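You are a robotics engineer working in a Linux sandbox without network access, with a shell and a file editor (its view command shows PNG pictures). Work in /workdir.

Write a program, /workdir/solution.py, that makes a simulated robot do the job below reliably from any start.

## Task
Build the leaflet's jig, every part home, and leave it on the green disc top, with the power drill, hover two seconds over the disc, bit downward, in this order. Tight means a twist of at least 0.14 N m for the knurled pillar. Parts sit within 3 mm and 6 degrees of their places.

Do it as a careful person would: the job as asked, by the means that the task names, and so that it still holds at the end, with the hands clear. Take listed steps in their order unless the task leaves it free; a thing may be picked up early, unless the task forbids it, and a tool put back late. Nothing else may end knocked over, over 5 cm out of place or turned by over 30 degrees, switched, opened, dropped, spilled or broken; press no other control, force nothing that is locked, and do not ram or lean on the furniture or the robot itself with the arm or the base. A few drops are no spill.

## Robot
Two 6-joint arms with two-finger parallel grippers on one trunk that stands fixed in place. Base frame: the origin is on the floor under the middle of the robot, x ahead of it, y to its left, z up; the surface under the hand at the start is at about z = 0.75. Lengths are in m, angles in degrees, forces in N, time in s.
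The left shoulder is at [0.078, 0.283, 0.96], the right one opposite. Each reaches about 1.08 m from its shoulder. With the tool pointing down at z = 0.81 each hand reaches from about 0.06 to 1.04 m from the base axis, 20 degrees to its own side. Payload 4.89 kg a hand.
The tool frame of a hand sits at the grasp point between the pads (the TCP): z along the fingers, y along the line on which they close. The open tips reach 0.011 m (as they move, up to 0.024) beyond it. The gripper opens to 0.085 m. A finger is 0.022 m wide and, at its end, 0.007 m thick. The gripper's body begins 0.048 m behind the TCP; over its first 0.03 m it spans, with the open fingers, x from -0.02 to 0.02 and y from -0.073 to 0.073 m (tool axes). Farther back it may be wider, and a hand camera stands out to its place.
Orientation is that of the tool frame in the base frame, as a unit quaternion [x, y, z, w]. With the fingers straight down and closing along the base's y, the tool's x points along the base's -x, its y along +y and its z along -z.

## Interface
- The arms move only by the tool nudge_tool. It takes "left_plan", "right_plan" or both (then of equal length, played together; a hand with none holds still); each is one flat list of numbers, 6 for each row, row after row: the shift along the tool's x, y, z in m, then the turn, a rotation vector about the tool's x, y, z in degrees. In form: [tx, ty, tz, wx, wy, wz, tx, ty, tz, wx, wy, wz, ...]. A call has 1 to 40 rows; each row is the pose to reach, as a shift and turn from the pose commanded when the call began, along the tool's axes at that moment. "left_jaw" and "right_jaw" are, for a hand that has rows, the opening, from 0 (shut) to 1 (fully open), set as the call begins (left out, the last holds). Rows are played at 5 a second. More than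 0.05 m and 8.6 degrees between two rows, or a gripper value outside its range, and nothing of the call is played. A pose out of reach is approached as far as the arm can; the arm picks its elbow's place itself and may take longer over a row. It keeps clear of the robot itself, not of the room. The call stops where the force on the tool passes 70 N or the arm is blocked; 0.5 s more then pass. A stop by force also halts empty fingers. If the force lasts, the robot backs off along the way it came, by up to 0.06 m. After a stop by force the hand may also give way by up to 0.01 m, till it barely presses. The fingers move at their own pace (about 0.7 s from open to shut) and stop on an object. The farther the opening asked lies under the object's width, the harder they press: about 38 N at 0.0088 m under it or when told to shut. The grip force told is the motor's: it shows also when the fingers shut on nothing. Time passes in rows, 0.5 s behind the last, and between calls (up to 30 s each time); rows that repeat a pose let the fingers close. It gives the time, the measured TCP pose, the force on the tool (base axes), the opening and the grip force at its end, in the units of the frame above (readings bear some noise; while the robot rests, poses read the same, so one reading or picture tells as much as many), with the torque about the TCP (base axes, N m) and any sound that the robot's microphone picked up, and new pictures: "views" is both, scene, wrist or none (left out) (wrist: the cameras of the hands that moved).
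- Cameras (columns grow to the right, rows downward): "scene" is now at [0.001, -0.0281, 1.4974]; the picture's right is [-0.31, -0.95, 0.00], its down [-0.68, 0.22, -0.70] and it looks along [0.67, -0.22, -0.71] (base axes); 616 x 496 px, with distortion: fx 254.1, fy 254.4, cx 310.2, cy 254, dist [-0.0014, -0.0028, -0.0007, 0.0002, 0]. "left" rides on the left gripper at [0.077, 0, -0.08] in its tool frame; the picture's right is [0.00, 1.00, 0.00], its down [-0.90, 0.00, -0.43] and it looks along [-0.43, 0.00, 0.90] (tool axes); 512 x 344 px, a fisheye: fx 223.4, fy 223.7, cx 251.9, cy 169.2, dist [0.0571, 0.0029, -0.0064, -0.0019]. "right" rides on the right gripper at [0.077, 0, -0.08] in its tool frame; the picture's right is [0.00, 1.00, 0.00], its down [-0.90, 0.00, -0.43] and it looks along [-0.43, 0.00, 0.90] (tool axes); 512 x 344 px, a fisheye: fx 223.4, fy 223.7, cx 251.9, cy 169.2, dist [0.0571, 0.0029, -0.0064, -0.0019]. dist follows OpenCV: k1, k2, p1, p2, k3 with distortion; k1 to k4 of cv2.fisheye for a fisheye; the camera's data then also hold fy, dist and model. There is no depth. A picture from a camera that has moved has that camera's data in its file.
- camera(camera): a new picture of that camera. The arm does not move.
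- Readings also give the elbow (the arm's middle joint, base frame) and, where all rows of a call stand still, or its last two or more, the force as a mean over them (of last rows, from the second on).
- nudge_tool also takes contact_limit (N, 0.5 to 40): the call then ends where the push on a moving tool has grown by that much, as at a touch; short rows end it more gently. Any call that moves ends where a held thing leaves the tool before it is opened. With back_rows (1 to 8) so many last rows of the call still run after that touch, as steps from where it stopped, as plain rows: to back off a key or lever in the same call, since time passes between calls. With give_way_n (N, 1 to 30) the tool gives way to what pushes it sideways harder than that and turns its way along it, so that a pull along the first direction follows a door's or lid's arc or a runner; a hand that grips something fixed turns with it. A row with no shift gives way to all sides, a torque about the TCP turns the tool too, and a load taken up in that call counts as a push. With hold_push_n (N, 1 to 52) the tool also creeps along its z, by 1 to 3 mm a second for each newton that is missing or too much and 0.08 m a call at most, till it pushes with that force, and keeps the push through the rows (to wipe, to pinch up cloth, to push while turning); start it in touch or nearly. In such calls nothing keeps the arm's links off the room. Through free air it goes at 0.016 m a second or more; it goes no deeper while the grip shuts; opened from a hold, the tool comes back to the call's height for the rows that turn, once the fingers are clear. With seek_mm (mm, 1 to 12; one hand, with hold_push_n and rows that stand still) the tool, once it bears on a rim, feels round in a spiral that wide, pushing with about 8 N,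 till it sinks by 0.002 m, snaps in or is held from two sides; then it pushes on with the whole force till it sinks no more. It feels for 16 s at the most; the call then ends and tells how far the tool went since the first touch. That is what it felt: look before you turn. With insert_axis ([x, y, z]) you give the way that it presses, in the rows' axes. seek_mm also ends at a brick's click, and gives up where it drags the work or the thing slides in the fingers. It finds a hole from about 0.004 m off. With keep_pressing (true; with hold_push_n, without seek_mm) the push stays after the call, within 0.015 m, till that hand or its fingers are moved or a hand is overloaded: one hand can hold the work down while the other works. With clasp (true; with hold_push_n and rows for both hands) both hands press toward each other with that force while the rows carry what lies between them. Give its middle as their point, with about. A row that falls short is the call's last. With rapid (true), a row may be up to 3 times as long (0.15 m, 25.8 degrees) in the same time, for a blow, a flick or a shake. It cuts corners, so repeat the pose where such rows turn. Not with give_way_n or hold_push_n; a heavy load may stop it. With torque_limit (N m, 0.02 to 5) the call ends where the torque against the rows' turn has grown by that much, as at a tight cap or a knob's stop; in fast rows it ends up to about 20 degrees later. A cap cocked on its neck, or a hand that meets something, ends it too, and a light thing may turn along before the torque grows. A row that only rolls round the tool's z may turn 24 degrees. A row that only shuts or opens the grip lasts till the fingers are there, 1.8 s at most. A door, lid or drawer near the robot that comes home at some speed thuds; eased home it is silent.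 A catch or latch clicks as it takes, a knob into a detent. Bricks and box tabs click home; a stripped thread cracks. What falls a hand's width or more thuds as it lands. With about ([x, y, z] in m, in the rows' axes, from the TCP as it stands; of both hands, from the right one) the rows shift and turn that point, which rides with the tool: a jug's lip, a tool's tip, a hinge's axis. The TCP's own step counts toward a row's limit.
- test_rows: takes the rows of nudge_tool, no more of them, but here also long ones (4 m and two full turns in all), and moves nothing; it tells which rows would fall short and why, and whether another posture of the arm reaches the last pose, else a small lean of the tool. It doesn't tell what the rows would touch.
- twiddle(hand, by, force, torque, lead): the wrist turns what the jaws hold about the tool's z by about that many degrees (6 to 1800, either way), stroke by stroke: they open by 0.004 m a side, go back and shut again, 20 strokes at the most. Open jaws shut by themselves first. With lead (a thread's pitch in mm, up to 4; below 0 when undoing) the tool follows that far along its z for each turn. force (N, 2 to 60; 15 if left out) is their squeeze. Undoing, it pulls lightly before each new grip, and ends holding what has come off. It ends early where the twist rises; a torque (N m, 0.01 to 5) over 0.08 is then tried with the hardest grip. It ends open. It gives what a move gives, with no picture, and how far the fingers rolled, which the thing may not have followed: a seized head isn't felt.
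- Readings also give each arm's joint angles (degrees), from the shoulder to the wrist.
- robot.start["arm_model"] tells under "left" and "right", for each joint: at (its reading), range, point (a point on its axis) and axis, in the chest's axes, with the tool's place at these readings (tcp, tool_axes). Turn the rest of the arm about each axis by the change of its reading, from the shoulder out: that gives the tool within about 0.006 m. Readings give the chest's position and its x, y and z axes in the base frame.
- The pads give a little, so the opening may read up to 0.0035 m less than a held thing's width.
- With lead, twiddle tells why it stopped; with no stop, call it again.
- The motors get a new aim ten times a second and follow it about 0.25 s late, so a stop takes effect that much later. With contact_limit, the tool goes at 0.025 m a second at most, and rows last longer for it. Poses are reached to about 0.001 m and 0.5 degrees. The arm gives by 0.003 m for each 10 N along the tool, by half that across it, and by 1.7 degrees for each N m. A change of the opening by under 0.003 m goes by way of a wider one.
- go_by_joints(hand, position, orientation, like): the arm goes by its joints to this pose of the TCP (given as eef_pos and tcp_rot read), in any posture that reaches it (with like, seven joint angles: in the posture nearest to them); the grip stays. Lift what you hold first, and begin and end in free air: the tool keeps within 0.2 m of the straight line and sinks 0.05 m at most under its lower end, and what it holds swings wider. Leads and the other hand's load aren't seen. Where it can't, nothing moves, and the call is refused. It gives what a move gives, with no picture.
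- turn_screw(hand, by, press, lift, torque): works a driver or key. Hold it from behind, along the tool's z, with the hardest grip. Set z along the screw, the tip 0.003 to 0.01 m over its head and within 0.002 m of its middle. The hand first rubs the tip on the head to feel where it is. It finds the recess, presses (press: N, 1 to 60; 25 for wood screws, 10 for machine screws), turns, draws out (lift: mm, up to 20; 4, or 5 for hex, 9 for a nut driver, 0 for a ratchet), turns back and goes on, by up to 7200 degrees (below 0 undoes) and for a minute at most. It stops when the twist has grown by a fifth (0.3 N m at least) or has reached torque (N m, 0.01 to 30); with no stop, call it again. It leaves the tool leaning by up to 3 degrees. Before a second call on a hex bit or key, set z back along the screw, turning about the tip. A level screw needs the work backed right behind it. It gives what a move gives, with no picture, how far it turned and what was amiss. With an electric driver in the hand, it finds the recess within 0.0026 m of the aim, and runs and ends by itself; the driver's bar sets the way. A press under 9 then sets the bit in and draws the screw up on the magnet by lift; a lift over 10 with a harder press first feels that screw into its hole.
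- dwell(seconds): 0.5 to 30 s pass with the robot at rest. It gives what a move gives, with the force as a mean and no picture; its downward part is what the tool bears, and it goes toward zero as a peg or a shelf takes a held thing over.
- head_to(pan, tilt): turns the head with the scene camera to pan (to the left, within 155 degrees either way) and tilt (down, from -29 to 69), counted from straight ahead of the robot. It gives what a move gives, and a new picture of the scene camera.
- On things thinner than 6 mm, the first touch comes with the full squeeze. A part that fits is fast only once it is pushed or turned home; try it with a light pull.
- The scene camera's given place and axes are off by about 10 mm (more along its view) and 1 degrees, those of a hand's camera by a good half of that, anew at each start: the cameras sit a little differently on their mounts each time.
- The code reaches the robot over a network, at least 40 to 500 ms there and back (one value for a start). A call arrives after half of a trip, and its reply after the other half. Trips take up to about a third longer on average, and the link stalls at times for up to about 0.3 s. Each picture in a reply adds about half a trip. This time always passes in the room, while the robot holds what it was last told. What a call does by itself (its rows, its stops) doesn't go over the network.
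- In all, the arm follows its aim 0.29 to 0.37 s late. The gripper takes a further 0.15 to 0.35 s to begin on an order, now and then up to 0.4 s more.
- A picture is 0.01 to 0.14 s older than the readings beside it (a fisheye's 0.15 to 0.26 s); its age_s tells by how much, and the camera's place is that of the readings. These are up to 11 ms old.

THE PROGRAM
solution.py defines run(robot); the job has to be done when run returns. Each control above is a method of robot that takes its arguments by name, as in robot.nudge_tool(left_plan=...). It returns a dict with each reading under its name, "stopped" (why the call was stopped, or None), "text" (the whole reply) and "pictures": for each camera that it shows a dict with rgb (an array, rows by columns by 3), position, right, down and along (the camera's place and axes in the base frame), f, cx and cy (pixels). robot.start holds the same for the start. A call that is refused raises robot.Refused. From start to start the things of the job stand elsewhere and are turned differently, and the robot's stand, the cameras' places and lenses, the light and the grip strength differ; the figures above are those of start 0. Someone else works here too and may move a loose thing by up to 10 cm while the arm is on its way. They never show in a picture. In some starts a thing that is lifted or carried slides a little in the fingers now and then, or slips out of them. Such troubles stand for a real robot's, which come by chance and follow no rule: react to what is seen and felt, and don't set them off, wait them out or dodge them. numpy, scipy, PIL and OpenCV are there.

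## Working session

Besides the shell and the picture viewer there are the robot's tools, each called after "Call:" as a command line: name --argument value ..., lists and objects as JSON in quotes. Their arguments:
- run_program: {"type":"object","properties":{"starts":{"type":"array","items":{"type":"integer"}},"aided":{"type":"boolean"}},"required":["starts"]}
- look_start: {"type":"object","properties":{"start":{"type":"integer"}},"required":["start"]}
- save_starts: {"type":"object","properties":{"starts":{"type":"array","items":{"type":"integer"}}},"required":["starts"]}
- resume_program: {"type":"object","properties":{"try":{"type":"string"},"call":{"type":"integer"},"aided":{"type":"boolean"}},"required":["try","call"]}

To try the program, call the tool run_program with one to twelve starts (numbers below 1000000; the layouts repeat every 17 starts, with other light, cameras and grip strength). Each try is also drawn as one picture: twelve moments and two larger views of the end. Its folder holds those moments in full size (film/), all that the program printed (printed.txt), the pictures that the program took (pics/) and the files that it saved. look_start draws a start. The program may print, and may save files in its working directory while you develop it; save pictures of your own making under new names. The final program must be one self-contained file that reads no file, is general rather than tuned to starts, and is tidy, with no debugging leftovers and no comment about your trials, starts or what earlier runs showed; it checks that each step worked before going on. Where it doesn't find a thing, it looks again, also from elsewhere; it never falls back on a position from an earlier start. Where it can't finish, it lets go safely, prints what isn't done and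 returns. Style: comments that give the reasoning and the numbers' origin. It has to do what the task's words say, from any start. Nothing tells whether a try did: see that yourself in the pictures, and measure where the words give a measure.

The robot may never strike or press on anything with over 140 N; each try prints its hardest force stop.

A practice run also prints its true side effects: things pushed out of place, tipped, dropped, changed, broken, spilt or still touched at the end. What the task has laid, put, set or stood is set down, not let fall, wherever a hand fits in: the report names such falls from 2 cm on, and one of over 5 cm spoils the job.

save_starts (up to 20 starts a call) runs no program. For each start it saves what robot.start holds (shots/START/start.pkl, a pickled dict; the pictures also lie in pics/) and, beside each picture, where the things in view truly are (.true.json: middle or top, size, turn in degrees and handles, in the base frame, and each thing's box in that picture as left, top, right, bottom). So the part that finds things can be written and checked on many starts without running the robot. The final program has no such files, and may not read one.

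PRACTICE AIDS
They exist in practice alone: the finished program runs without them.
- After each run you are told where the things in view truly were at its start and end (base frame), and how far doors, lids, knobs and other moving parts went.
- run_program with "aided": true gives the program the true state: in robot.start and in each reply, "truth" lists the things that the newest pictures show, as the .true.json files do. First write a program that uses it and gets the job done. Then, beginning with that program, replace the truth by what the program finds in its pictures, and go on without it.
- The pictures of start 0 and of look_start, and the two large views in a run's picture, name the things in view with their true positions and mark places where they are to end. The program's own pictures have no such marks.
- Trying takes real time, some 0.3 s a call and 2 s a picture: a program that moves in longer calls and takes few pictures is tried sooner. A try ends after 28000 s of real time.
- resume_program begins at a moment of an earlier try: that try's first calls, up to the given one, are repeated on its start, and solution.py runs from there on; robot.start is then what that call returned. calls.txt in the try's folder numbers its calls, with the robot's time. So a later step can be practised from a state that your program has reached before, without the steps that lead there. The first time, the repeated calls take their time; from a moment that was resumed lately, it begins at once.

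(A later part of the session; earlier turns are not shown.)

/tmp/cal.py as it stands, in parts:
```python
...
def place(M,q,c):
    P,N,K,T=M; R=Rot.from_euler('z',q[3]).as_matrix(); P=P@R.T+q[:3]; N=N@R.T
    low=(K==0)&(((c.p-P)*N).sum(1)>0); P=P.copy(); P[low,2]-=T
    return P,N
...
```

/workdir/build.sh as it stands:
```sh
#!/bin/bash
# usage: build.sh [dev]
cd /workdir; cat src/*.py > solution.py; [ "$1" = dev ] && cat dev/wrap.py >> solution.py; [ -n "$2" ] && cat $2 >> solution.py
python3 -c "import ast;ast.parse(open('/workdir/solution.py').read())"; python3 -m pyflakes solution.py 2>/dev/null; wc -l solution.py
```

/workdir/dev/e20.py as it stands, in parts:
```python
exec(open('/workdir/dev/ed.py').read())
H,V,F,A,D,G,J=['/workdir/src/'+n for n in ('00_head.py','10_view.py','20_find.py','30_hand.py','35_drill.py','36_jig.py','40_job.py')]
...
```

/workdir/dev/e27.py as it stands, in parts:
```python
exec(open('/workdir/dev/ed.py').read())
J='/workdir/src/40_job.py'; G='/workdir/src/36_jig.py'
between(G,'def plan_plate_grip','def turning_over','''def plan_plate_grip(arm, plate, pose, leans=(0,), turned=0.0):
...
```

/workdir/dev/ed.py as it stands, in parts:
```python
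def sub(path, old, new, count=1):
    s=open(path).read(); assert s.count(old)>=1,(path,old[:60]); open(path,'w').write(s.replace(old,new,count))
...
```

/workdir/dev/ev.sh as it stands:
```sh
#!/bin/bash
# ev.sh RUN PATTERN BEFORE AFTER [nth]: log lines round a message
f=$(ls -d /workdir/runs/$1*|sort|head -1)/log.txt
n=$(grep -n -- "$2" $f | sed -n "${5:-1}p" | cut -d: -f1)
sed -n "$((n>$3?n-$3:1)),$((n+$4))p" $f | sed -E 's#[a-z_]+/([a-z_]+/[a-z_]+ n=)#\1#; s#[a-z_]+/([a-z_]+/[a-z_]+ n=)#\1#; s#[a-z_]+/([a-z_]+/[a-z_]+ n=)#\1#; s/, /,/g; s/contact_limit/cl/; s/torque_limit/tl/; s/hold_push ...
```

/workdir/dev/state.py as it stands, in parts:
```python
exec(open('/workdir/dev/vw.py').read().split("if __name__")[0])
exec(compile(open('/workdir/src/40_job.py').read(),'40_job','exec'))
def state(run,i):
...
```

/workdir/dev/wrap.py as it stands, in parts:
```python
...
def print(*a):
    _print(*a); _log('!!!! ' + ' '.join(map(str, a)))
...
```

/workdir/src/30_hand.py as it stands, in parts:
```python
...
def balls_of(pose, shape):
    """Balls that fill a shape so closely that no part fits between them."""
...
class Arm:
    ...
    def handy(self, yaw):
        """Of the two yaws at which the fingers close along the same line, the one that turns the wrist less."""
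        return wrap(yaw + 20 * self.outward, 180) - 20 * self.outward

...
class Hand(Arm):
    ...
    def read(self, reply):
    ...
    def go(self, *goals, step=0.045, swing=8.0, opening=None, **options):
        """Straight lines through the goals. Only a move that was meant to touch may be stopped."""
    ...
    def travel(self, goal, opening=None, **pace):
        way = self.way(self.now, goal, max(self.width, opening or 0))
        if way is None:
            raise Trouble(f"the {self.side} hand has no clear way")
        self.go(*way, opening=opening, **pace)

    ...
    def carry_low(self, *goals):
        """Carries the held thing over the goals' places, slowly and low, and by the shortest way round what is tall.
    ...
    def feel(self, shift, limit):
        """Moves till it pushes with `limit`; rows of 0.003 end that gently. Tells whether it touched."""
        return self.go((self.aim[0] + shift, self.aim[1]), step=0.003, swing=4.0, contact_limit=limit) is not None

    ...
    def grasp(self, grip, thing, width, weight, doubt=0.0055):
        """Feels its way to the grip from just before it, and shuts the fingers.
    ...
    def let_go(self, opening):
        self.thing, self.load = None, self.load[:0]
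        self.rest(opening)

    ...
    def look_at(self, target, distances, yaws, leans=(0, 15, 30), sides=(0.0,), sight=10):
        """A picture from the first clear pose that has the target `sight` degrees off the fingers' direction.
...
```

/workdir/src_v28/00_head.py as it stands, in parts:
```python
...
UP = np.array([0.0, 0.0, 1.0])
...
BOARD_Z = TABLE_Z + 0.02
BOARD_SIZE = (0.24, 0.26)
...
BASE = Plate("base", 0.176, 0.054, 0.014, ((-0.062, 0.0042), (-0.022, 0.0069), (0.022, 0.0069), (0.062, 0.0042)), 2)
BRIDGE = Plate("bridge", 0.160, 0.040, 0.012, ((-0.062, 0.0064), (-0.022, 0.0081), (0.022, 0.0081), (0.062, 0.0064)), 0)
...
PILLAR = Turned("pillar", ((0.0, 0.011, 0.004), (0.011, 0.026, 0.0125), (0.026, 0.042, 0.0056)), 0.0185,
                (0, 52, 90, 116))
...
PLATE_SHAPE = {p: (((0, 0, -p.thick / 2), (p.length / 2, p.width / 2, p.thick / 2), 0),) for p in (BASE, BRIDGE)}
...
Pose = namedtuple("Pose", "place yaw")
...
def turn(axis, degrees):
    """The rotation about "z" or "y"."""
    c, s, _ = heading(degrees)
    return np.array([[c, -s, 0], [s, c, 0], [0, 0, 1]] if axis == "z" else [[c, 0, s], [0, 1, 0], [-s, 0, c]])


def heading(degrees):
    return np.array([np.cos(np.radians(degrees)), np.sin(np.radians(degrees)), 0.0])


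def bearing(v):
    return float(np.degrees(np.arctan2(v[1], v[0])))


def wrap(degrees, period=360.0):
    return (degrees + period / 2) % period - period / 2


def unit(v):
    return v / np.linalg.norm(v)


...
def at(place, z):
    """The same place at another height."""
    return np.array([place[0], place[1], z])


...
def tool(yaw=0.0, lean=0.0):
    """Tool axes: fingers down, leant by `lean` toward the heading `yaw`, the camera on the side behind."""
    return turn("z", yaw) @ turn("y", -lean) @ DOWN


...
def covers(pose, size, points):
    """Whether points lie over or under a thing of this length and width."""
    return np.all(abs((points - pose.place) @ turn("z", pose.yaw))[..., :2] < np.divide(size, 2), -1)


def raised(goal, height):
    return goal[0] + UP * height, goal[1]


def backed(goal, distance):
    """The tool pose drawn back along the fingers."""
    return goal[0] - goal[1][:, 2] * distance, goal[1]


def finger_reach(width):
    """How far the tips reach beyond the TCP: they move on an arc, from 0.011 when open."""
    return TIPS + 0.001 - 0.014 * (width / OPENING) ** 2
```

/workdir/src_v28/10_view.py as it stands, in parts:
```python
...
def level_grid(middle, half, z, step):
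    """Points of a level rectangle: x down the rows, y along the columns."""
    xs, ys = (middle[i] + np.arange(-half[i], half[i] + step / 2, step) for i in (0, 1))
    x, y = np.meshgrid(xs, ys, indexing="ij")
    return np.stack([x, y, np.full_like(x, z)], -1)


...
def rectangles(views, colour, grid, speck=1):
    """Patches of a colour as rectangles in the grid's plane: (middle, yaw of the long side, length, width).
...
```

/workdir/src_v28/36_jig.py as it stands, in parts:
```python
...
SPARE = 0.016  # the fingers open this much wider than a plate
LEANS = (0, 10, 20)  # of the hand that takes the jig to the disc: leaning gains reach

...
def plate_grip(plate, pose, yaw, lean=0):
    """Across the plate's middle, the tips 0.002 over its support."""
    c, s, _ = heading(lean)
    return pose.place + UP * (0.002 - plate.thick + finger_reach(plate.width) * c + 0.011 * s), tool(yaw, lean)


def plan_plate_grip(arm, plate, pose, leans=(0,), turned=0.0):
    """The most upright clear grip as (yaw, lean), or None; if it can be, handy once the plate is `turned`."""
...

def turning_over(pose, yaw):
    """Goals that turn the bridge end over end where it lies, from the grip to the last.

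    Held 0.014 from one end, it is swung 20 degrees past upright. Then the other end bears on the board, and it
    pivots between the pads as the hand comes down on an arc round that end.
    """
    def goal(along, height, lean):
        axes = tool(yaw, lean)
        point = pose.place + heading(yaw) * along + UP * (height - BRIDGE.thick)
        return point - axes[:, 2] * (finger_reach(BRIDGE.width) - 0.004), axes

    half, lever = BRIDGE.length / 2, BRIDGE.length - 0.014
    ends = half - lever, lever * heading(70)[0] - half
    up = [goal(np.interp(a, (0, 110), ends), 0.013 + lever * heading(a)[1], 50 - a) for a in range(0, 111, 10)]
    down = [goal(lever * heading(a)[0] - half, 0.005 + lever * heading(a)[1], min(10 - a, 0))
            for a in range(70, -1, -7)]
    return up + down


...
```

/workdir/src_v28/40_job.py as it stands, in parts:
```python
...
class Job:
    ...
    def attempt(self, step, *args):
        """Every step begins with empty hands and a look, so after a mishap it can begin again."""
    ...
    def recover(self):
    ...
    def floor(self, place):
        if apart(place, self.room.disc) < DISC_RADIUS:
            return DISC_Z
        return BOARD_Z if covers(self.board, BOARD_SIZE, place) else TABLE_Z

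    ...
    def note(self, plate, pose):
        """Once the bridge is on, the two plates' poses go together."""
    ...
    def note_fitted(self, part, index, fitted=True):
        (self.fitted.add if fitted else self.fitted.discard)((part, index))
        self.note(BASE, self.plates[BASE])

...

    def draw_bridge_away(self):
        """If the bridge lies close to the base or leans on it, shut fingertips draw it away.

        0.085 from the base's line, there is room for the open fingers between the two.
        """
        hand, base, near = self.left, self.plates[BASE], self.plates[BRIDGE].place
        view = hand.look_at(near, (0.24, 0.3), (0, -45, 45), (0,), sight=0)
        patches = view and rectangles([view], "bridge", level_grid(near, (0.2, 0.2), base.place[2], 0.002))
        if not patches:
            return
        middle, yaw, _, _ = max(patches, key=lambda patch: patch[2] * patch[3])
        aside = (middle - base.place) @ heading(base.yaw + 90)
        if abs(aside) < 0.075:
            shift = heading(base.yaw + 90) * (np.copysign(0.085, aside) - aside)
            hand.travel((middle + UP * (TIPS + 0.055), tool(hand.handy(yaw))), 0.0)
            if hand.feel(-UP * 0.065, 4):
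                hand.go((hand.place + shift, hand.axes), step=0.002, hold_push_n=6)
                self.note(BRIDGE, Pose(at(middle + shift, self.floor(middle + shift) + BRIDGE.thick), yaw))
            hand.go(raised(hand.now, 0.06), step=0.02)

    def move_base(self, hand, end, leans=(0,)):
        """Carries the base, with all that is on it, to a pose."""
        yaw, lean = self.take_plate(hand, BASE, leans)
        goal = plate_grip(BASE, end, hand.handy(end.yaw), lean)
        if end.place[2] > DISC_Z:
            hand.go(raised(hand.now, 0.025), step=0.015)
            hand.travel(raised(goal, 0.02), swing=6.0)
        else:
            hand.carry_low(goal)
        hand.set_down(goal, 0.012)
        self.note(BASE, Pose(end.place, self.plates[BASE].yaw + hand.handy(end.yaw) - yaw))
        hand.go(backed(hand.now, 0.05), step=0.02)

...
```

View /workdir/pics/m.png

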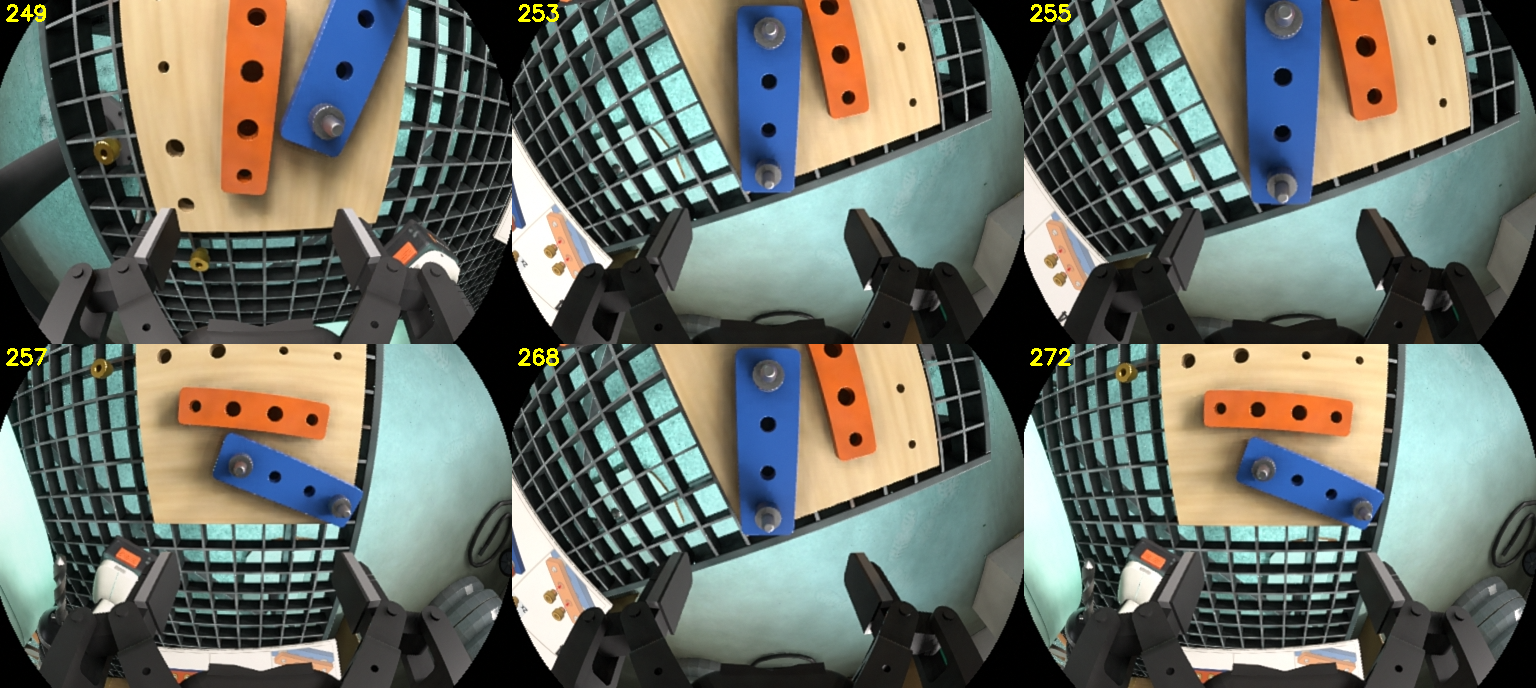

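```bash
cd /workdir && python3 - <<'E'
exec(open('dev/ed.py').read())
sub('src/36_jig.py','''def turning_over(pose, yaw):''','''def plan_drawing(arm, bridge, base, board):
    """The shortest shift that makes room round the bridge; None if it has room, or none is to be had.

    0.075 from the base's line, the open fingers fit between the two. A drawn plate may end 0.006 off.
    """
    def gap(shift, *skip):
        pose = Pose(bridge.place + shift, bridge.yaw)
        return arm.room.gap(balls_of(pose, PLATE_SHAPE[BRIDGE]), ("bridge", "board", "table", *skip))

    def roomy(shift):
        return (gap(shift) > 0 and (bridge.place + shift - base.place) @ heading(away) > 0.075
                and plan_plate_grip(arm, BRIDGE, Pose(bridge.place + shift, bridge.yaw)))

    away = base.yaw + np.copysign(90, (bridge.place - base.place) @ heading(base.yaw + 90))
    if roomy(0):
        return None
    for far, off in itertools.product(np.arange(0.015, 0.1, 0.01), (0, 30, -30, 60, -60, 90, -90, 135, -135, 180)):
        shift = far * heading(away + off)
        if (covers(board, np.subtract(BOARD_SIZE, 0.04), bridge.place + shift) and gap(shift / 2, "base") > 0
                and all(roomy(shift + 0.006 * heading(away + side)) for side in range(0, 360, 90))):
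            return shift
    return None


def plan_hooking(arm, bridge, shift):
    """The clearest goal with a corner of each fingertip in the mouth of one of the bridge's middle holes.

    Leant by 25 degrees, the corners dip in by 0.003 and more. Their steep sides best face the way of the shift.
    """
    facing = bearing(-shift) + wrap(bridge.yaw + 90 - bearing(-shift), 180)
    corner = np.array([0.011, 0, finger_reach(HOOK_WIDTH)])
    goals = [(bridge.place - tool(yaw, 25) @ corner, tool(yaw, 25) @ turn("z", flip))
             for yaw in (facing, facing + 180) for flip in (0, 180)]
    return max(goals, key=lambda goal: min(arm.gap([raised(goal, 0.05), goal, (goal[0] + shift, goal[1])],
                                                   HOOK_WIDTH, ("bridge", "board"), slack=0.008), 0.008))


def turning_over(pose, yaw):''')
sub('src/36_jig.py','''LEANS = (0, 10, 20)''','''HOOK_WIDTH = 0.037  # the fingertips are then as far apart as the bridge's middle holes
LEANS = (0, 10, 20)''')
s=open('src/40_job.py').read()
a=s.index('    def draw_bridge_away(self):'); b=s.index('    def move_base(self')
new='''    def draw_bridge_away(self):
        """If the bridge is hemmed in or leans on the base, the fingertips draw it away by its holes."""
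        hand, base, near = self.left, self.plates[BASE], self.plates[BRIDGE].place
        view = hand.look_at(near, (0.24, 0.3), (0, -45, 45), (0,), sight=0)
        patches = view and rectangles([view], "bridge", level_grid(near, (0.2, 0.2), base.place[2], 0.001))
        if not patches:
            return
        middle, yaw, _, _ = max(patches, key=lambda patch: patch[2] * patch[3])
        bridge = Pose(at(middle, self.floor(middle) + BRIDGE.thick), yaw)
        shift = plan_drawing(hand, bridge, base, self.board)
        if shift is None:
            return
        hand.travel(raised(plan_hooking(hand, bridge, shift), 0.05), HOOK_WIDTH)
        if hand.feel(-UP * 0.062, 3):
            hand.go((hand.place + shift + unit(shift) * 0.005, hand.axes), step=0.002, hold_push_n=3)  # with the play
            self.note(BRIDGE, Pose(bridge.place + shift, yaw))
        hand.go(backed(hand.now, 0.06), step=0.01)

'''
open('src/40_job.py','w').write(s[:a]+new+s[b:])
E
cat > dev/x_bridge.py <<'E'

def _run(robot):
    job = Job(robot)
    job.attempt(job.survey)
    job.note_fitted(PILLAR, 0); job.note_fitted(PILLAR, 3)
    job.attempt(job.fit_bridge)
    job.attempt(job.clear_hands)
E
./build.sh dev dev/x_bridge.py; awk 'length>120' src/*.py; cat dev/x_twist.py dev/x_cock.py | head -60
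```

```text
2124 solution.py

def _rel(self, tag):
    o = self.robot.camera(camera='left'); tr = o.get('truth') or []
    p = [t for t in tr if 'pillar' in t['name'] and apart(t['centre'], self.left.place) < 0.01]
    b = [t for t in tr if t['name'] == 'jig base']
    if not b:
        b = [t for t in self.robot.camera(camera='scene').get('truth') or [] if t['name'] == 'jig base']
    _log(f"REL {tag} pillar {p and (p[0]['yaw'], p[0]['centre'][2])} base {b and b[0]['yaw']} rel {p and b and wrap(p[0]['yaw'] - b[0]['yaw'])}")
def _steps(self, by, n, shift=0.0):
    h = self.left; out = []
    for i in range(n):
        h.play([(0, 0, shift if i == 0 else 0, 0, 0, by)]); out.append((round(-h.twist, 2), round(h.force[2], 1), round(float(np.hypot(*h.force[:2])), 1)))
    _log(f"REL steps {by} " + ' '.join(f"{t}/{z}/{s}" for t, z, s in out))
def screw(self, grip):
    hand = self.left
    for _ in range(14):
        hand.go(grip, swing=8.5)
        if self.stroke(STROKE, 0.0, 0.0015, torque_limit=0.1): break
        self.stroke(-STROKE, 0.036, -0.0015)
    def regrip():
        hand.rest(0.036); hand.go(grip, swing=8.5); hand.rest(0.0)
    hand.rest(0.036); _rel(self, 'seated')
    for rep in range(2):
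        regrip()
        for k in range(4):
            _steps(self, 1, 6, 0.0015 if k == 0 else 0); _rel(self, 'fwd')
        hand.rest(0.036); _rel(self, 'released')
        regrip()
        for k in range(3):
            _steps(self, -0.5, 5); _rel(self, 'back')
        _steps(self, -3, 5); _rel(self, 'back')
        hand.rest(0.036); hand.go(grip, swing=8.5)
        s = self.stroke(45, 0.0, 0.003, 2.5, torque_limit=0.2); _log(f"REL old stop {s} {-hand.twist:.2f}")
        hand.rest(0.036); _rel(self, 'old way')
    raise SystemExit
Job.screw = screw
def _run(robot):
    job = Job(robot); job.attempt(job.survey)
    try: job.fit_pillar(0)
    except SystemExit: pass

_enter = Job.enter
_DONE = []
def _enter3(self, goal, depth, push):
    hand = self.left
    step = max(i for i, l in enumerate(_LOG) if l.startswith('===='))
    if hand.thing.startswith('bush') and step not in _DONE:
        _DONE.append(step)
        rng = np.random.default_rng(int(abs(self.robot.start['left_eef_pos'][1]) * 1e4) + len(_DONE))
        off = heading(rng.uniform(0, 360)) * rng.uniform(0.003, 0.0075)
        _log(f"INJECT off {_r(off)}")
        hand.go((goal[0] + off + UP * 0.003, goal[1]), step=0.01)
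        hand.lost = hand.thing, hand.place
        hand.let_go(0.046)
        raise Trouble("injected drop")
    return _enter(self, goal, depth, push)
Job.enter = _enter3
Job.hover_drill = Job.jig_to_disc = lambda self: None
```

Call:
resume_program --try "040_start141" --call 204 --aided true

```text
start 141: the program ran to its end; ended at 741 s after 96 calls; force stops 0; side effects: none; picture: runs/041_start141/film.png
truly, at the start (base frame, m): green disc top top [0.878, -0.462, 0.997], turned 2.0 degrees; jig base middle [0.865, 0.21, 0.777], turned -90.0 degrees; jig bridge middle [0.782, 0.21, 0.776], turned -90.0 degrees; knurled pillar middle [0.596, 0.313, 0.771], turned 152.0 degrees; drill bush middle [0.636, 0.18, 0.762], turned -162.0 degrees; knurled pillar middle [0.705, 0.245, 0.78], turned 0.0 degrees; drill bush middle [0.71, 0.033, 0.762], turned 155.0 degrees; power drill middle [1.03, -0.005, 0.888], turned 148.0 degrees; round green disc middle [0.878, -0.462, 0.888], turned 2.0 degrees
truly, at the end (base frame, m): green disc top top [0.878, -0.462, 0.997], turned 2.0 degrees; jig base middle [0.858, 0.261, 0.777], turned -112.0 degrees; jig bridge middle [0.858, 0.26, 0.804], turned -112.0 degrees; knurled pillar middle [0.835, 0.203, 0.794], turned 91.0 degrees; drill bush middle [0.636, 0.18, 0.762], turned -162.0 degrees; knurled pillar middle [0.881, 0.318, 0.794], turned 18.0 degrees; drill bush middle [0.71, 0.033, 0.762], turned 155.0 degrees; power drill middle [1.03, -0.005, 0.888], turned 148.0 degrees; round green disc middle [0.878, -0.462, 0.888], turned 2.0 degrees
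truly, parts that move: drill chuck turns from 0 (shut) to 360 (open) degrees: 0 at the start, 0 to 0 on the way, 0 at the end; drill torque collar turns from 0 (shut) to 240 (open) degrees: 240 at the start, 240 to 240 on the way, 240 at the end; drill trigger slides from 0 (shut) to 9 (open) mm: -0 at the start, -0 to -0 on the way, -0 at the end; battery release button turns from 0 (shut) to 12 (open) degrees: -0 at the start, -0 to -0 on the way, -0 at the end; drill direction switch slides from -5 (shut) to 5 (open) mm: 5 at the start, 5 to 5 on the way, 5 at the end; drill speed switch slides from 0 (shut) to 12 (open) mm: 0 at the start, 0 to 0 on the way, 0 at the end
solution.py:426: RuntimeWarning: invalid value encountered in scalar divide
  return grid[best], votes[best] / len(angles) / len(views)
survey: the jig's plates are not in sight
survey: the jig's plates are not in sight
fit bridge: there is no room to grip the bridge
```

```bash
cd /workdir && cp old/solution_040.py solution.py; W=200 bash dev/ev.sh 041 "no room" 2 70 | grep -v -E "TRUE (knurled|drill|power|battery)|match_plate" | head -50
```

```text
face 0.96 -0.18
!!!! fit bridge: there is no room to grip the bridge
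659.5 l withdraw/go n=4  p=[0.7723,0.1684,0.9202] yaw=-96.6 lean=0.2 F=[-0.2,-0.4,0.4] T=[-0.01,0.03,-0.01] w=0.085 g=0.0 
664.7 l travel/go n=20  p=[0.8696,0.2936,0.9025] yaw=59.9 lean=0.1 F=[-0.1,0.1,1.1] T=[-0.01,-0.02,0.01] w=0.085 g=0.1 
666.1 l travel/go n=2  p=[0.8752,0.3006,0.9016] yaw=68.0 lean=0.1 F=[0.2,-0.7,0.4] T=[0.0,-0.02,0.02] w=0.085 g=0.1 
view 25
668.3 l travel/go n=2  p=[0.8768,0.3063,0.8719] yaw=68.0 lean=0.1 F=[0.1,0.6,-0.3] T=[0.0,-0.01,0.02] w=0.085 g=0.1 
view 26
671.9 l travel/go n=10  p=[0.8572,0.2172,0.9432] yaw=0.1 lean=0.3 F=[-0.8,0.0,0.1] T=[0.01,0.0,0.02] w=0.085 g=0.0 
view 27
674.7 l travel/go n=5 0.037 p=[0.7832,0.2157,0.8568] yaw=-6.3 lean=25.1 F=[0.5,-0.2,-0.2] T=[-0.03,0.03,-0.02] w=0.0374 g=0.0 
679.6 l feel/go n=22 {'cl': 3} p=[0.7816,0.2167,0.8045] yaw=-6.3 lean=25.1 F=[0.1,0.5,1.0] T=[0.01,0.0,0.01] w=0.0374 g=0.1 ["row 20: touch
683.9 l draw_bridge_away/go n=16 {'push': 3} p=[0.758,0.2276,0.8013] yaw=-6.2 lean=25.6 F=[3.4,-0.8,6.6] T=[-0.04,-0.12,-0.03] w=0.0374 g=0.7 
686.6 l draw_bridge_away/go n=8  p=[0.7319,0.2309,0.8508] yaw=-6.2 lean=25.1 F=[0.5,-1.0,0.2] T=[-0.02,0.0,0.0] w=0.0374 g=0.0 
690.4 l travel/go n=13  p=[0.752,0.1786,0.8694] yaw=-96.5 lean=0.5 F=[0.2,-0.2,-1.2] T=[0.0,0.01,-0.01] w=0.0374 g=0.2 
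692.9 l look_at/rest n=3 0.085 p=[0.7521,0.1786,0.8692] yaw=-96.5 lean=0.4 F=[-0.1,-0.2,-0.0] T=[0.02,-0.01,0.01] w=0.0853 g=0.1 
view 28
TRUE jig bridge [0.758,0.227,0.776] yaw -96.0 tilt 0
face -0.21 0.96
698.7 l travel/go n=20 0.056 p=[0.7578,0.2214,0.8474] yaw=60.1 lean=0.4 F=[0.4,-0.1,0.1] T=[0.01,0.0,0.0] w=0.0561 g=0.1 
700.5 l travel/go n=4 0.056 p=[0.7591,0.2283,0.8436] yaw=83.7 lean=0.4 F=[0.5,0.7,0.3] T=[-0.01,0.0,0.01] w=0.0561 g=0.2 
view 29
702.7 l take_plate/go n=2  p=[0.758,0.2284,0.8247] yaw=83.5 lean=0.4 F=[-0.1,0.0,-1.0] T=[-0.03,-0.01,0.01] w=0.0561 g=0.0 
706.2 l feel/go n=12 {'cl': 6} p=[0.7593,0.2279,0.7936] yaw=83.5 lean=0.4 F=[-0.5,-0.1,-0.3] T=[-0.02,0.01,-0.02] w=0.0561 g=0.0 
708.4 l grasp/rest n=3 0.031 p=[0.7592,0.2279,0.7936] yaw=83.5 lean=0.4 F=[0.0,-0.2,0.1] T=[0.04,0.0,-0.02] w=0.0399 g=37.1 
710.0 l carry_low/go n=2  p=[0.7592,0.2283,0.8015] yaw=83.5 lean=0.4 F=[0.8,0.3,-2.0] T=[-0.01,0.02,0.0] w=0.0399 g=38.1 
714.1 l carry_low/go n=11 {'cl': 4} p=[0.7848,0.2903,0.802] yaw=67.8 lean=0.4 F=[0.4,0.5,-1.6] T=[0.05,0.01,0.01] w=0.0399 g=37.8 
view 30
TRUE jig bridge [0.784,0.29,0.784] yaw -112.0 tilt 0
716.5 l carry_low/go n=2  p=[0.7848,0.2903,0.8021] yaw=67.8 lean=0.4 F=[-0.0,-0.2,-1.6] T=[0.01,-0.04,0.01] w=0.0399 g=38.3 
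722.0 l carry_low/go n=12 {'cl': 4} p=[0.8607,0.262,0.8533] yaw=67.8 lean=0.4 F=[0.8,0.2,-1.5] T=[0.01,0.0,-0.01] w=0.0399 g=37.3 
723.5 l enter/go n=2  p=[0.8608,0.2622,0.8535] yaw=67.8 lean=0.4 F=[0.0,0.0,-1.6] T=[0.03,0.02,0.01] w=0.0399 g=38.0 
726.1 l feel/go n=14 {'cl': 4} p=[0.8592,0.2613,0.8351] yaw=67.8 lean=0.5 F=[-0.1,0.7,-3.0] T=[0.02,0.06,-0.05] w=0.0399 g=37.3 ["row 9: touch
728.1 l fit_bridge/rest n=5 {'push': 10} p=[0.8587,0.2609,0.8226] yaw=68.0 lean=0.5 F=[-1.1,2.6,-0.4] T=[0.05,0.03,0.0] w=0.0399 g=37.1 
730.3 l let_go/rest n=3 0.056 p=[0.8588,0.2601,0.8223] yaw=68.0 lean=0.5 F=[-0.3,0.6,-0.3] T=[0.01,0.04,-0.03] w=0.0565 g=0.0 
732.2 l fit_bridge/go n=4  p=[0.8609,0.2596,0.8673] yaw=68.0 lean=0.5 F=[0.1,0.4,-0.1] T=[0.01,-0.02,0.01] w=0.0565 g=0.1 
733.9 l travel/go n=3  p=[0.8759,0.3011,0.9] yaw=67.8 lean=0.3 F=[0.1,0.2,0.6] T=[0.0,0.01,-0.02] w=0.0565 g=0.1 
735.9 l look_at/rest n=3 0.085 p=[0.8759,0.3007,0.9] yaw=67.8 lean=0.3 F=[-0.0,0.1,-0.0] T=[0.02,-0.01,-0.03] w=0.0851 g=0.0 
view 31
TRUE jig bridge [0.858,0.26,0.804] yaw -112.0 tilt 0
==== clear_hands () t=735.9
740.6 l travel/go n=15  p=[0.4195,0.5185,1.2019] yaw=-0.1 lean=0.3 F=[0.1,0.3,-0.5] T=[-0.03,-0.01,0.0] w=0.0851 g=0.0 
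```

```bash
cd /workdir && cat > dev/x_bridge2.py <<'E'

def _awkward(job, aside, along, yaw_off):
    hand, base = job.left, job.plates[BASE]
    grip = plate_grip(BRIDGE, job.plates[BRIDGE], hand.handy(base.yaw))
    hand.travel(raised(grip, 0.05), BRIDGE.width + SPARE); hand.go(raised(grip, 0.02), step=0.02)
    job.bridged = False; job.note(BASE, base); job.note(BRIDGE, job.plates[BRIDGE])
    hand.grasp(grip, "bridge", BRIDGE.width, 3)
    hand.go(raised(hand.now, 0.035), step=0.008)
    n = heading(base.yaw + 90); n = n * -np.sign(n[0])
    pose = Pose(at(base.place + n * aside + heading(base.yaw) * along, BOARD_Z + BRIDGE.thick), base.yaw + yaw_off)
    hand.carry_low(plate_grip(BRIDGE, pose, hand.handy(base.yaw) + yaw_off))
    hand.lost = hand.thing, hand.place
    hand.let_go(BRIDGE.width + SPARE)
    job.recover()
def _run(robot):
    job = Job(robot)
    job.attempt(job.survey)
    job.note_fitted(PILLAR, 0); job.note_fitted(PILLAR, 3)
    job.attempt(job.fit_bridge)
    for case in _CASES:
        print('CASE', case)
        try: _awkward(job, *case)
        except Trouble as e: print('inject', e); job.recover()
        if not job.attempt(job.fit_bridge): print('FAILED'); break
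    job.attempt(job.clear_hands)
_CASES = [(0.05, 0, 0), (0.044, 0.01, 0), (0.04, 0, 0), (0.055, -0.02, 15), (0.036, 0.02, 0), (0.05, 0.03, -12), (0.028, 0, 0), (0.06, 0.06, 0), (0.02, 0, 5), (0.07, 0, 35)]
E
./build.sh dev dev/x_bridge2.py
```

```text
2143 solution.py
```

Call:
resume_program --try "040_start141" --call 204 --aided true

```text
start 141: the program ran to its end; ended at 2279 s after 841 calls; force stops 0; side effects: none; picture: runs/042_start141/film.png
truly, at the start (base frame, m): green disc top top [0.878, -0.462, 0.997], turned 2.0 degrees; jig base middle [0.865, 0.21, 0.777], turned -90.0 degrees; jig bridge middle [0.782, 0.21, 0.776], turned -90.0 degrees; knurled pillar middle [0.596, 0.313, 0.771], turned 152.0 degrees; drill bush middle [0.636, 0.18, 0.762], turned -162.0 degrees; knurled pillar middle [0.705, 0.245, 0.78], turned 0.0 degrees; drill bush middle [0.71, 0.033, 0.762], turned 155.0 degrees; power drill middle [1.03, -0.005, 0.888], turned 148.0 degrees; round green disc middle [0.878, -0.462, 0.888], turned 2.0 degrees
truly, at the end (base frame, m): green disc top top [0.878, -0.462, 0.997], turned 2.0 degrees; jig base middle [0.859, 0.266, 0.777], turned -111.0 degrees; jig bridge middle [0.814, 0.261, 0.784], turned -111.0 degrees; knurled pillar middle [0.836, 0.208, 0.794], turned 92.0 degrees; drill bush middle [0.636, 0.18, 0.762], turned -162.0 degrees; knurled pillar middle [0.881, 0.324, 0.794], turned 18.0 degrees; drill bush middle [0.71, 0.033, 0.762], turned 155.0 degrees; power drill middle [1.03, -0.005, 0.888], turned 148.0 degrees; round green disc middle [0.878, -0.462, 0.888], turned 2.0 degrees
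truly, parts that move: drill chuck turns from 0 (shut) to 360 (open) degrees: 0 at the start, 0 to 0 on the way, 0 at the end; drill torque collar turns from 0 (shut) to 240 (open) degrees: 240 at the start, 240 to 240 on the way, 240 at the end; battery release button turns from 0 (shut) to 12 (open) degrees: -0 at the start, -0 to -0 on the way, -0 at the end; drill trigger slides from 0 (shut) to 9 (open) mm: -0 at the start, -0 to -0 on the way, -0 at the end; drill direction switch slides from -5 (shut) to 5 (open) mm: 5 at the start, 5 to 5 on the way, 5 at the end; drill speed switch slides from 0 (shut) to 12 (open) mm: 0 at the start, 0 to 0 on the way, 0 at the end
solution.py:426: RuntimeWarning: invalid value encountered in scalar divide
  return grid[best], votes[best] / len(angles) / len(views)
survey: the jig's plates are not in sight
survey: the jig's plates are not in sight
fit bridge: there is no room to grip the bridge
CASE (0.05, 0, 0)
fit bridge: there is no room to grip the bridge
CASE (0.044, 0.01, 0)
fit bridge: the bridge is not in sight
fit bridge: the bridge is not in sight
fit bridge: the bridge is not in sight
fit bridge: there is no room to grip the bridge
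fit bridge: the bridge did not go in
CASE (0.04, 0, 0)
fit bridge: the bridge is not in sight
fit bridge: the bridge is not in sight
fit bridge: the bridge is not in sight
fit bridge: the bridge is not in sight
fit bridge: the bridge is not in sight
fit bridge: the bridge is not in sight
fit bridge: the bridge is not in sight
fit bridge: the bridge is not in sight
fit bridge: the bridge is not in sight
CASE (0.055, -0.02, 15)
fit bridge: there is no room to grip the bridge
CASE (0.036, 0.02, 0)
fit bridge: the bridge is not in sight
fit bridge: the bridge is not in sight
fit bridge: the bridge is not in sight
fit bridge: the bridge is not in sight
fit bridge: the bridge is not in sight
fit bridge: the bridge is not in sight
fit bridge: the bridge is not in sight
fit bridge: the bridge is not in sight
fit bridge: the bridge is not in sight
fit bridge: the bridge is not in sight
FAILED
```

```bash
cd /workdir && cp old/solution_040.py solution.py; grep -E "CASE|TRUE jig (bridge|base|board)|draw_bridge_away/go .*hold|draw_bridge_away/feel|!!!!" runs/042*/log.txt | sed -E 's#[a-z_/]+/([a-z_]+/[a-z_]+ n=)#\1#; s/ T=.*//; s/^ +//; s/\{.*\}//' | cut -c1-130
```

```text
TRUE jig base [0.858, 0.261, 0.777] yaw -112.0 tilt 0
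TRUE jig bridge [0.779, 0.217, 0.776] yaw -97.0 tilt 0
TRUE jig board [0.796, 0.213, 0.76] yaw -90.0 tilt 0
!!!! survey: the jig's plates are not in sight
!!!! survey: the jig's plates are not in sight
!!!! fit bridge: there is no room to grip the bridge
684.5 l feel/go n=22  p=[0.7817, 0.2177, 0.8047] yaw=-6.3 lean=25.0 F=[-0.2, 0.4, 0.0]
689.8 l draw_bridge_away/go n=21  p=[0.7495, 0.2315, 0.8013] yaw=-6.4 lean=25.4 F=[3.4, 0.0, 7.6]
TRUE jig bridge [0.75, 0.232, 0.776] yaw -96.0 tilt 0
TRUE jig bridge [0.783, 0.289, 0.784] yaw -112.0 tilt 0
TRUE jig base [0.858, 0.26, 0.777] yaw -112.0 tilt 0
TRUE jig bridge [0.858, 0.26, 0.804] yaw -112.0 tilt 0
!!!! CASE (0.05, 0, 0)
TRUE jig base [0.86, 0.259, 0.777] yaw -112.0 tilt 0
TRUE jig bridge [0.813, 0.279, 0.776] yaw -112.0 tilt 0
TRUE jig board [0.797, 0.213, 0.76] yaw -90.0 tilt 0
!!!! fit bridge: there is no room to grip the bridge
788.7 l feel/go n=22  p=[0.8155, 0.2806, 0.8043] yaw=-20.9 lean=24.8 F=[-0.7, 0.7, 0.1]
793.9 l draw_bridge_away/go n=21  p=[0.7826, 0.295, 0.8011] yaw=-20.8 lean=25.3 F=[2.4, -1.6, 7.4]
TRUE jig bridge [0.782, 0.294, 0.776] yaw -111.0 tilt 0
TRUE jig bridge [0.786, 0.288, 0.783] yaw -113.0 tilt 0
TRUE jig base [0.861, 0.26, 0.777] yaw -112.0 tilt 0
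TRUE jig bridge [0.861, 0.259, 0.804] yaw -113.0 tilt 0
TRUE jig board [0.803, 0.216, 0.76] yaw -91.0 tilt 0
!!!! CASE (0.044, 0.01, 0)
TRUE jig base [0.862, 0.26, 0.777] yaw -113.0 tilt 0
TRUE jig bridge [0.815, 0.269, 0.783] yaw -112.0 tilt 21
!!!! fit bridge: the bridge is not in sight
915.9 l feel/go n=22  p=[0.8132, 0.2616, 0.8152] yaw=-22.2 lean=25.0 F=[-0.7, -0.6, 2.0]
920.9 l draw_bridge_away/go n=20  p=[0.7833, 0.2737, 0.802] yaw=-22.2 lean=25.0 F=[-0.5, 0.2, 0.1]
923.8 l draw_bridge_away/go n=9  p=[0.78, 0.2753, 0.8071] yaw=-22.2 lean=25.0 F=[-0.8, -0.2, 0.3]
TRUE jig bridge [0.814, 0.27, 0.783] yaw -112.0 tilt 21
!!!! fit bridge: the bridge is not in sight
963.2 l feel/go n=22  p=[0.8111, 0.2624, 0.8141] yaw=-22.2 lean=24.8 F=[-0.9, 0.4, 0.3]
968.5 l draw_bridge_away/go n=21  p=[0.7807, 0.2741, 0.8007] yaw=-22.1 lean=25.1 F=[0.6, 0.6, 2.5]
!!!! fit bridge: the bridge is not in sight
1019.0 l feel/go n=22  p=[0.8203, 0.2519, 0.8203] yaw=-215.5 lean=25.4 F=[0.5, -0.7, 0.4]
1024.2 l draw_bridge_away/go n=20  p=[0.7787, 0.2711, 0.8055] yaw=-215.5 lean=25.4 F=[-0.2, -0.9, -0.5]
1029.0 l draw_bridge_away/go n=19  p=[0.7565, 0.2806, 0.7986] yaw=-215.5 lean=25.4 F=[0.3, 0.1, 0.2]
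TRUE jig bridge [0.813, 0.27, 0.776] yaw -113.0 tilt 0
!!!! fit bridge: there is no room to grip the bridge
1057.4 l feel/go n=22  p=[0.8137, 0.2718, 0.8039] yaw=-22.8 lean=25.0 F=[-0.3, -0.2, 0.0]
1062.6 l draw_bridge_away/go n=21  p=[0.7811, 0.2852, 0.8012] yaw=-22.9 lean=25.5 F=[3.0, -1.4, 8.9]
TRUE jig base [0.854, 0.267, 0.777] yaw -111.0 tilt 0
TRUE jig bridge [0.781, 0.284, 0.776] yaw -114.0 tilt 0
TRUE jig board [0.797, 0.222, 0.76] yaw -89.0 tilt 0
TRUE jig bridge [0.788, 0.291, 0.785] yaw -113.0 tilt 0
!!!! fit bridge: the bridge did not go in
TRUE jig bridge [0.78, 0.284, 0.776] yaw -114.0 tilt 0
TRUE jig bridge [0.779, 0.292, 0.783] yaw -111.0 tilt 0
TRUE jig base [0.855, 0.267, 0.777] yaw -111.0 tilt 0
TRUE jig bridge [0.856, 0.266, 0.804] yaw -111.0 tilt 0
!!!! CASE (0.04, 0, 0)
TRUE jig base [0.856, 0.266, 0.777] yaw -111.0 tilt 0
TRUE jig bridge [0.816, 0.281, 0.784] yaw -111.0 tilt 24
!!!! fit bridge: the bridge is not in sight
1231.1 l feel/go n=22  p=[0.8151, 0.2761, 0.8156] yaw=-21.2 lean=24.7 F=[-0.4, 0.3, -0.1]
1236.2 l draw_bridge_away/go n=20  p=[0.7853, 0.2877, 0.8012] yaw=-21.2 lean=24.8 F=[0.6, 0.1, -0.5]
1240.2 l draw_bridge_away/go n=15  p=[0.7749, 0.292, 0.8012] yaw=-21.2 lean=24.8 F=[-0.4, 0.1, -0.6]
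!!!! fit bridge: the bridge is not in sight
1283.0 l feel/go n=22  p=[0.8141, 0.2757, 0.8154] yaw=-21.0 lean=24.9 F=[0.5, -0.2, 0.7]
1288.0 l draw_bridge_away/go n=20  p=[0.7839, 0.287, 0.8009] yaw=-21.0 lean=25.0 F=[-0.9, 0.1, 1.4]
1292.5 l draw_bridge_away/go n=17  p=[0.7741, 0.2911, 0.7984] yaw=-21.0 lean=24.9 F=[0.0, -0.1, 1.3]
!!!! fit bridge: the bridge is not in sight
1329.7 l feel/go n=22  p=[0.8162, 0.2775, 0.8158] yaw=-20.9 lean=24.9 F=[0.5, -0.1, -0.2]
1334.9 l draw_bridge_away/go n=20  p=[0.7857, 0.2892, 0.8014] yaw=-20.9 lean=24.9 F=[-0.9, -0.4, 0.9]
1339.4 l draw_bridge_away/go n=17  p=[0.7765, 0.2922, 0.7991] yaw=-20.9 lean=24.9 F=[-0.3, 0.2, 0.6]
TRUE jig bridge [0.815, 0.281, 0.783] yaw -111.0 tilt 24
!!!! fit bridge: the bridge is not in sight
1382.3 l feel/go n=22  p=[0.8144, 0.275, 0.8157] yaw=-21.2 lean=25.0 F=[-0.5, 0.1, 0.6]
1387.4 l draw_bridge_away/go n=20  p=[0.7838, 0.287, 0.801] yaw=-21.2 lean=25.1 F=[0.2, 0.8, 1.9]
1391.8 l draw_bridge_away/go n=17  p=[0.7747, 0.2902, 0.7996] yaw=-21.2 lean=25.1 F=[-0.3, 0.1, -0.6]
TRUE jig bridge [0.815, 0.281, 0.783] yaw -111.0 tilt 23
!!!! fit bridge: the bridge is not in sight
1431.7 l feel/go n=22  p=[0.8133, 0.2744, 0.8155] yaw=-21.5 lean=24.8 F=[-0.1, 0.0, -1.2]
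1436.8 l draw_bridge_away/go n=20  p=[0.7835, 0.2862, 0.8018] yaw=-21.5 lean=24.8 F=[-0.1, 0.2, 0.0]
1440.8 l draw_bridge_away/go n=15  p=[0.7728, 0.2898, 0.8013] yaw=-21.5 lean=24.8 F=[1.0, -0.3, -0.5]
TRUE jig bridge [0.814, 0.282, 0.783] yaw -111.0 tilt 22
!!!! fit bridge: the bridge is not in sight
1480.9 l feel/go n=22  p=[0.8124, 0.2751, 0.8153] yaw=-21.1 lean=25.1 F=[-0.5, 1.1, -0.5]
1485.9 l draw_bridge_away/go n=20  p=[0.7822, 0.2858, 0.8014] yaw=-21.1 lean=25.1 F=[0.2, -0.2, 0.6]
1490.0 l draw_bridge_away/go n=15  p=[0.7718, 0.291, 0.801] yaw=-21.1 lean=25.1 F=[0.1, 0.3, 0.3]
!!!! fit bridge: the bridge is not in sight
1532.4 l feel/go n=22  p=[0.8137, 0.2761, 0.8155] yaw=-21.0 lean=24.9 F=[-0.6, -0.5, 0.4]
1537.4 l draw_bridge_away/go n=20  p=[0.7831, 0.288, 0.8014] yaw=-21.0 lean=25.1 F=[0.7, 0.0, 1.3]
1541.4 l draw_bridge_away/go n=15  p=[0.7725, 0.2912, 0.8007] yaw=-21.0 lean=25.0 F=[-0.2, 0.2, 1.0]
TRUE jig bridge [0.813, 0.282, 0.783] yaw -111.0 tilt 22
!!!! fit bridge: the bridge is not in sight
1578.2 l feel/go n=22  p=[0.8118, 0.2753, 0.815] yaw=-21.1 lean=24.6 F=[-0.7, 0.9, 0.2]
1583.2 l draw_bridge_away/go n=20  p=[0.7818, 0.2864, 0.8014] yaw=-21.1 lean=24.8 F=[-0.5, -0.1, 0.1]
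1587.1 l draw_bridge_away/go n=14  p=[0.771, 0.2921, 0.8015] yaw=-21.1 lean=24.6 F=[0.1, -0.4, 1.1]
!!!! fit bridge: the bridge is not in sight
1626.3 l feel/go n=22  p=[0.8154, 0.2799, 0.8153] yaw=-21.1 lean=25.0 F=[-0.3, 1.0, -0.1]
1631.4 l draw_bridge_away/go n=20  p=[0.7866, 0.2913, 0.807] yaw=-21.1 lean=25.5 F=[3.4, -1.4, 5.7]
1635.0 l draw_bridge_away/go n=13  p=[0.7713, 0.2971, 0.8065] yaw=-21.0 lean=25.1 F=[-0.1, -0.7, 4.4]
TRUE jig bridge [0.793, 0.286, 0.776] yaw -119.0 tilt 0
TRUE jig bridge [0.781, 0.296, 0.784] yaw -111.0 tilt 0
TRUE jig base [0.857, 0.267, 0.777] yaw -111.0 tilt 0
TRUE jig bridge [0.857, 0.267, 0.804] yaw -111.0 tilt 0
!!!! CASE (0.055, -0.02, 15)
TRUE jig bridge [0.814, 0.305, 0.783] yaw -97.0 tilt 14
!!!! fit bridge: there is no room to grip the bridge
1724.7 l feel/go n=22  p=[0.8155, 0.302, 0.8156] yaw=-7.6 lean=25.2 F=[0.4, 0.1, 0.0]
1730.0 l draw_bridge_away/go n=21  p=[0.7846, 0.3151, 0.8073] yaw=-7.8 lean=25.6 F=[3.1, -1.1, 6.7]
TRUE jig bridge [0.796, 0.312, 0.776] yaw -100.0 tilt 0
TRUE jig bridge [0.784, 0.294, 0.784] yaw -111.0 tilt 0
TRUE jig bridge [0.858, 0.266, 0.804] yaw -111.0 tilt 0
!!!! CASE (0.036, 0.02, 0)
TRUE jig base [0.859, 0.266, 0.777] yaw -111.0 tilt 0
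TRUE jig bridge [0.814, 0.261, 0.784] yaw -111.0 tilt 27
TRUE jig board [0.798, 0.222, 0.76] yaw -89.0 tilt 0
!!!! fit bridge: the bridge is not in sight
1844.1 l feel/go n=22  p=[0.8146, 0.259, 0.8172] yaw=-20.2 lean=24.9 F=[0.6, 0.1, -0.7]
1849.2 l draw_bridge_away/go n=20  p=[0.7841, 0.2713, 0.8013] yaw=-20.2 lean=24.9 F=[-0.9, 0.3, -0.4]
1853.4 l draw_bridge_away/go n=16  p=[0.7754, 0.2743, 0.8011] yaw=-20.2 lean=24.9 F=[0.5, 0.1, -0.1]
!!!! fit bridge: the bridge is not in sight
1897.6 l feel/go n=22  p=[0.8153, 0.2585, 0.8176] yaw=-20.8 lean=25.1 F=[0.1, 0.8, -0.2]
1902.7 l draw_bridge_away/go n=20  p=[0.7859, 0.2697, 0.802] yaw=-20.7 lean=25.0 F=[-0.7, -0.7, 0.9]
1906.7 l draw_bridge_away/go n=15  p=[0.775, 0.2738, 0.803] yaw=-20.7 lean=25.2 F=[0.0, -0.9, 0.1]
!!!! fit bridge: the bridge is not in sight
1947.2 l feel/go n=22  p=[0.8167, 0.2582, 0.8183] yaw=-21.0 lean=24.9 F=[-0.3, 0.3, 0.9]
1952.3 l draw_bridge_away/go n=20  p=[0.7866, 0.2695, 0.8023] yaw=-21.0 lean=24.9 F=[0.4, -0.8, 0.8]
1956.3 l draw_bridge_away/go n=15  p=[0.7773, 0.2747, 0.8041] yaw=-21.0 lean=24.9 F=[-0.3, 0.7, -0.5]
!!!! fit bridge: the bridge is not in sight
1996.4 l feel/go n=22  p=[0.814, 0.2584, 0.8173] yaw=-20.3 lean=24.8 F=[-0.4, 0.4, 1.2]
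2001.4 l draw_bridge_away/go n=20  p=[0.7863, 0.27, 0.8021] yaw=-20.2 lean=25.0 F=[0.8, 0.0, 1.4]
2005.8 l draw_bridge_away/go n=16  p=[0.774, 0.2745, 0.8016] yaw=-20.8 lean=24.8 F=[0.0, -0.1, 0.1]
!!!! fit bridge: the bridge is not in sight
2042.5 l feel/go n=22  p=[0.8151, 0.2572, 0.8177] yaw=-20.2 lean=24.9 F=[-0.3, 0.7, 1.3]
2047.5 l draw_bridge_away/go n=20  p=[0.7868, 0.2679, 0.8026] yaw=-20.1 lean=25.0 F=[-0.4, 0.0, 2.5]
2051.7 l draw_bridge_away/go n=16  p=[0.7751, 0.2731, 0.8025] yaw=-20.1 lean=24.9 F=[-0.6, 0.6, -0.2]
!!!! fit bridge: the bridge is not in sight
2094.3 l feel/go n=22  p=[0.8145, 0.2581, 0.8175] yaw=-20.8 lean=25.1 F=[-0.5, 0.3, 0.8]
2099.3 l draw_bridge_away/go n=20  p=[0.7843, 0.2698, 0.8016] yaw=-20.8 lean=25.1 F=[0.9, 0.1, 1.3]
2103.9 l draw_bridge_away/go n=18  p=[0.7759, 0.2732, 0.7998] yaw=-20.8 lean=25.1 F=[0.4, 0.3, 0.6]
TRUE jig bridge [0.814, 0.261, 0.784] yaw -111.0 tilt 26
!!!! fit bridge: the bridge is not in sight
2146.2 l feel/go n=22  p=[0.8145, 0.2586, 0.8172] yaw=-21.0 lean=25.0 F=[-0.1, 0.6, 0.5]
2151.3 l draw_bridge_away/go n=20  p=[0.7843, 0.2707, 0.8013] yaw=-20.9 lean=25.0 F=[-0.8, 0.7, 0.0]
2155.9 l draw_bridge_away/go n=18  p=[0.7758, 0.273, 0.7993] yaw=-21.0 lean=25.0 F=[1.1, -0.1, 1.0]
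!!!! fit bridge: the bridge is not in sight
2192.4 l feel/go n=22  p=[0.8164, 0.2571, 0.8181] yaw=-20.7 lean=24.8 F=[0.1, 0.6, -0.1]
2197.5 l draw_bridge_away/go n=20  p=[0.7874, 0.2687, 0.8033] yaw=-20.7 lean=24.9 F=[-0.3, -0.2, 2.1]
2201.5 l draw_bridge_away/go n=15  p=[0.7759, 0.2722, 0.8027] yaw=-20.7 lean=24.8 F=[-0.1, -0.1, 1.0]
!!!! fit bridge: the bridge is not in sight
2237.8 l feel/go n=22  p=[0.8139, 0.2602, 0.8165] yaw=-21.2 lean=25.0 F=[-0.2, -0.4, 1.0]
2242.8 l draw_bridge_away/go n=20  p=[0.7835, 0.2722, 0.8007] yaw=-21.2 lean=25.0 F=[0.2, -0.6, -0.1]
2247.0 l draw_bridge_away/go n=16  p=[0.7745, 0.2757, 0.8011] yaw=-21.2 lean=25.0 F=[-0.6, -0.1, -0.5]
!!!! fit bridge: the bridge is not in sight
!!!! FAILED
```

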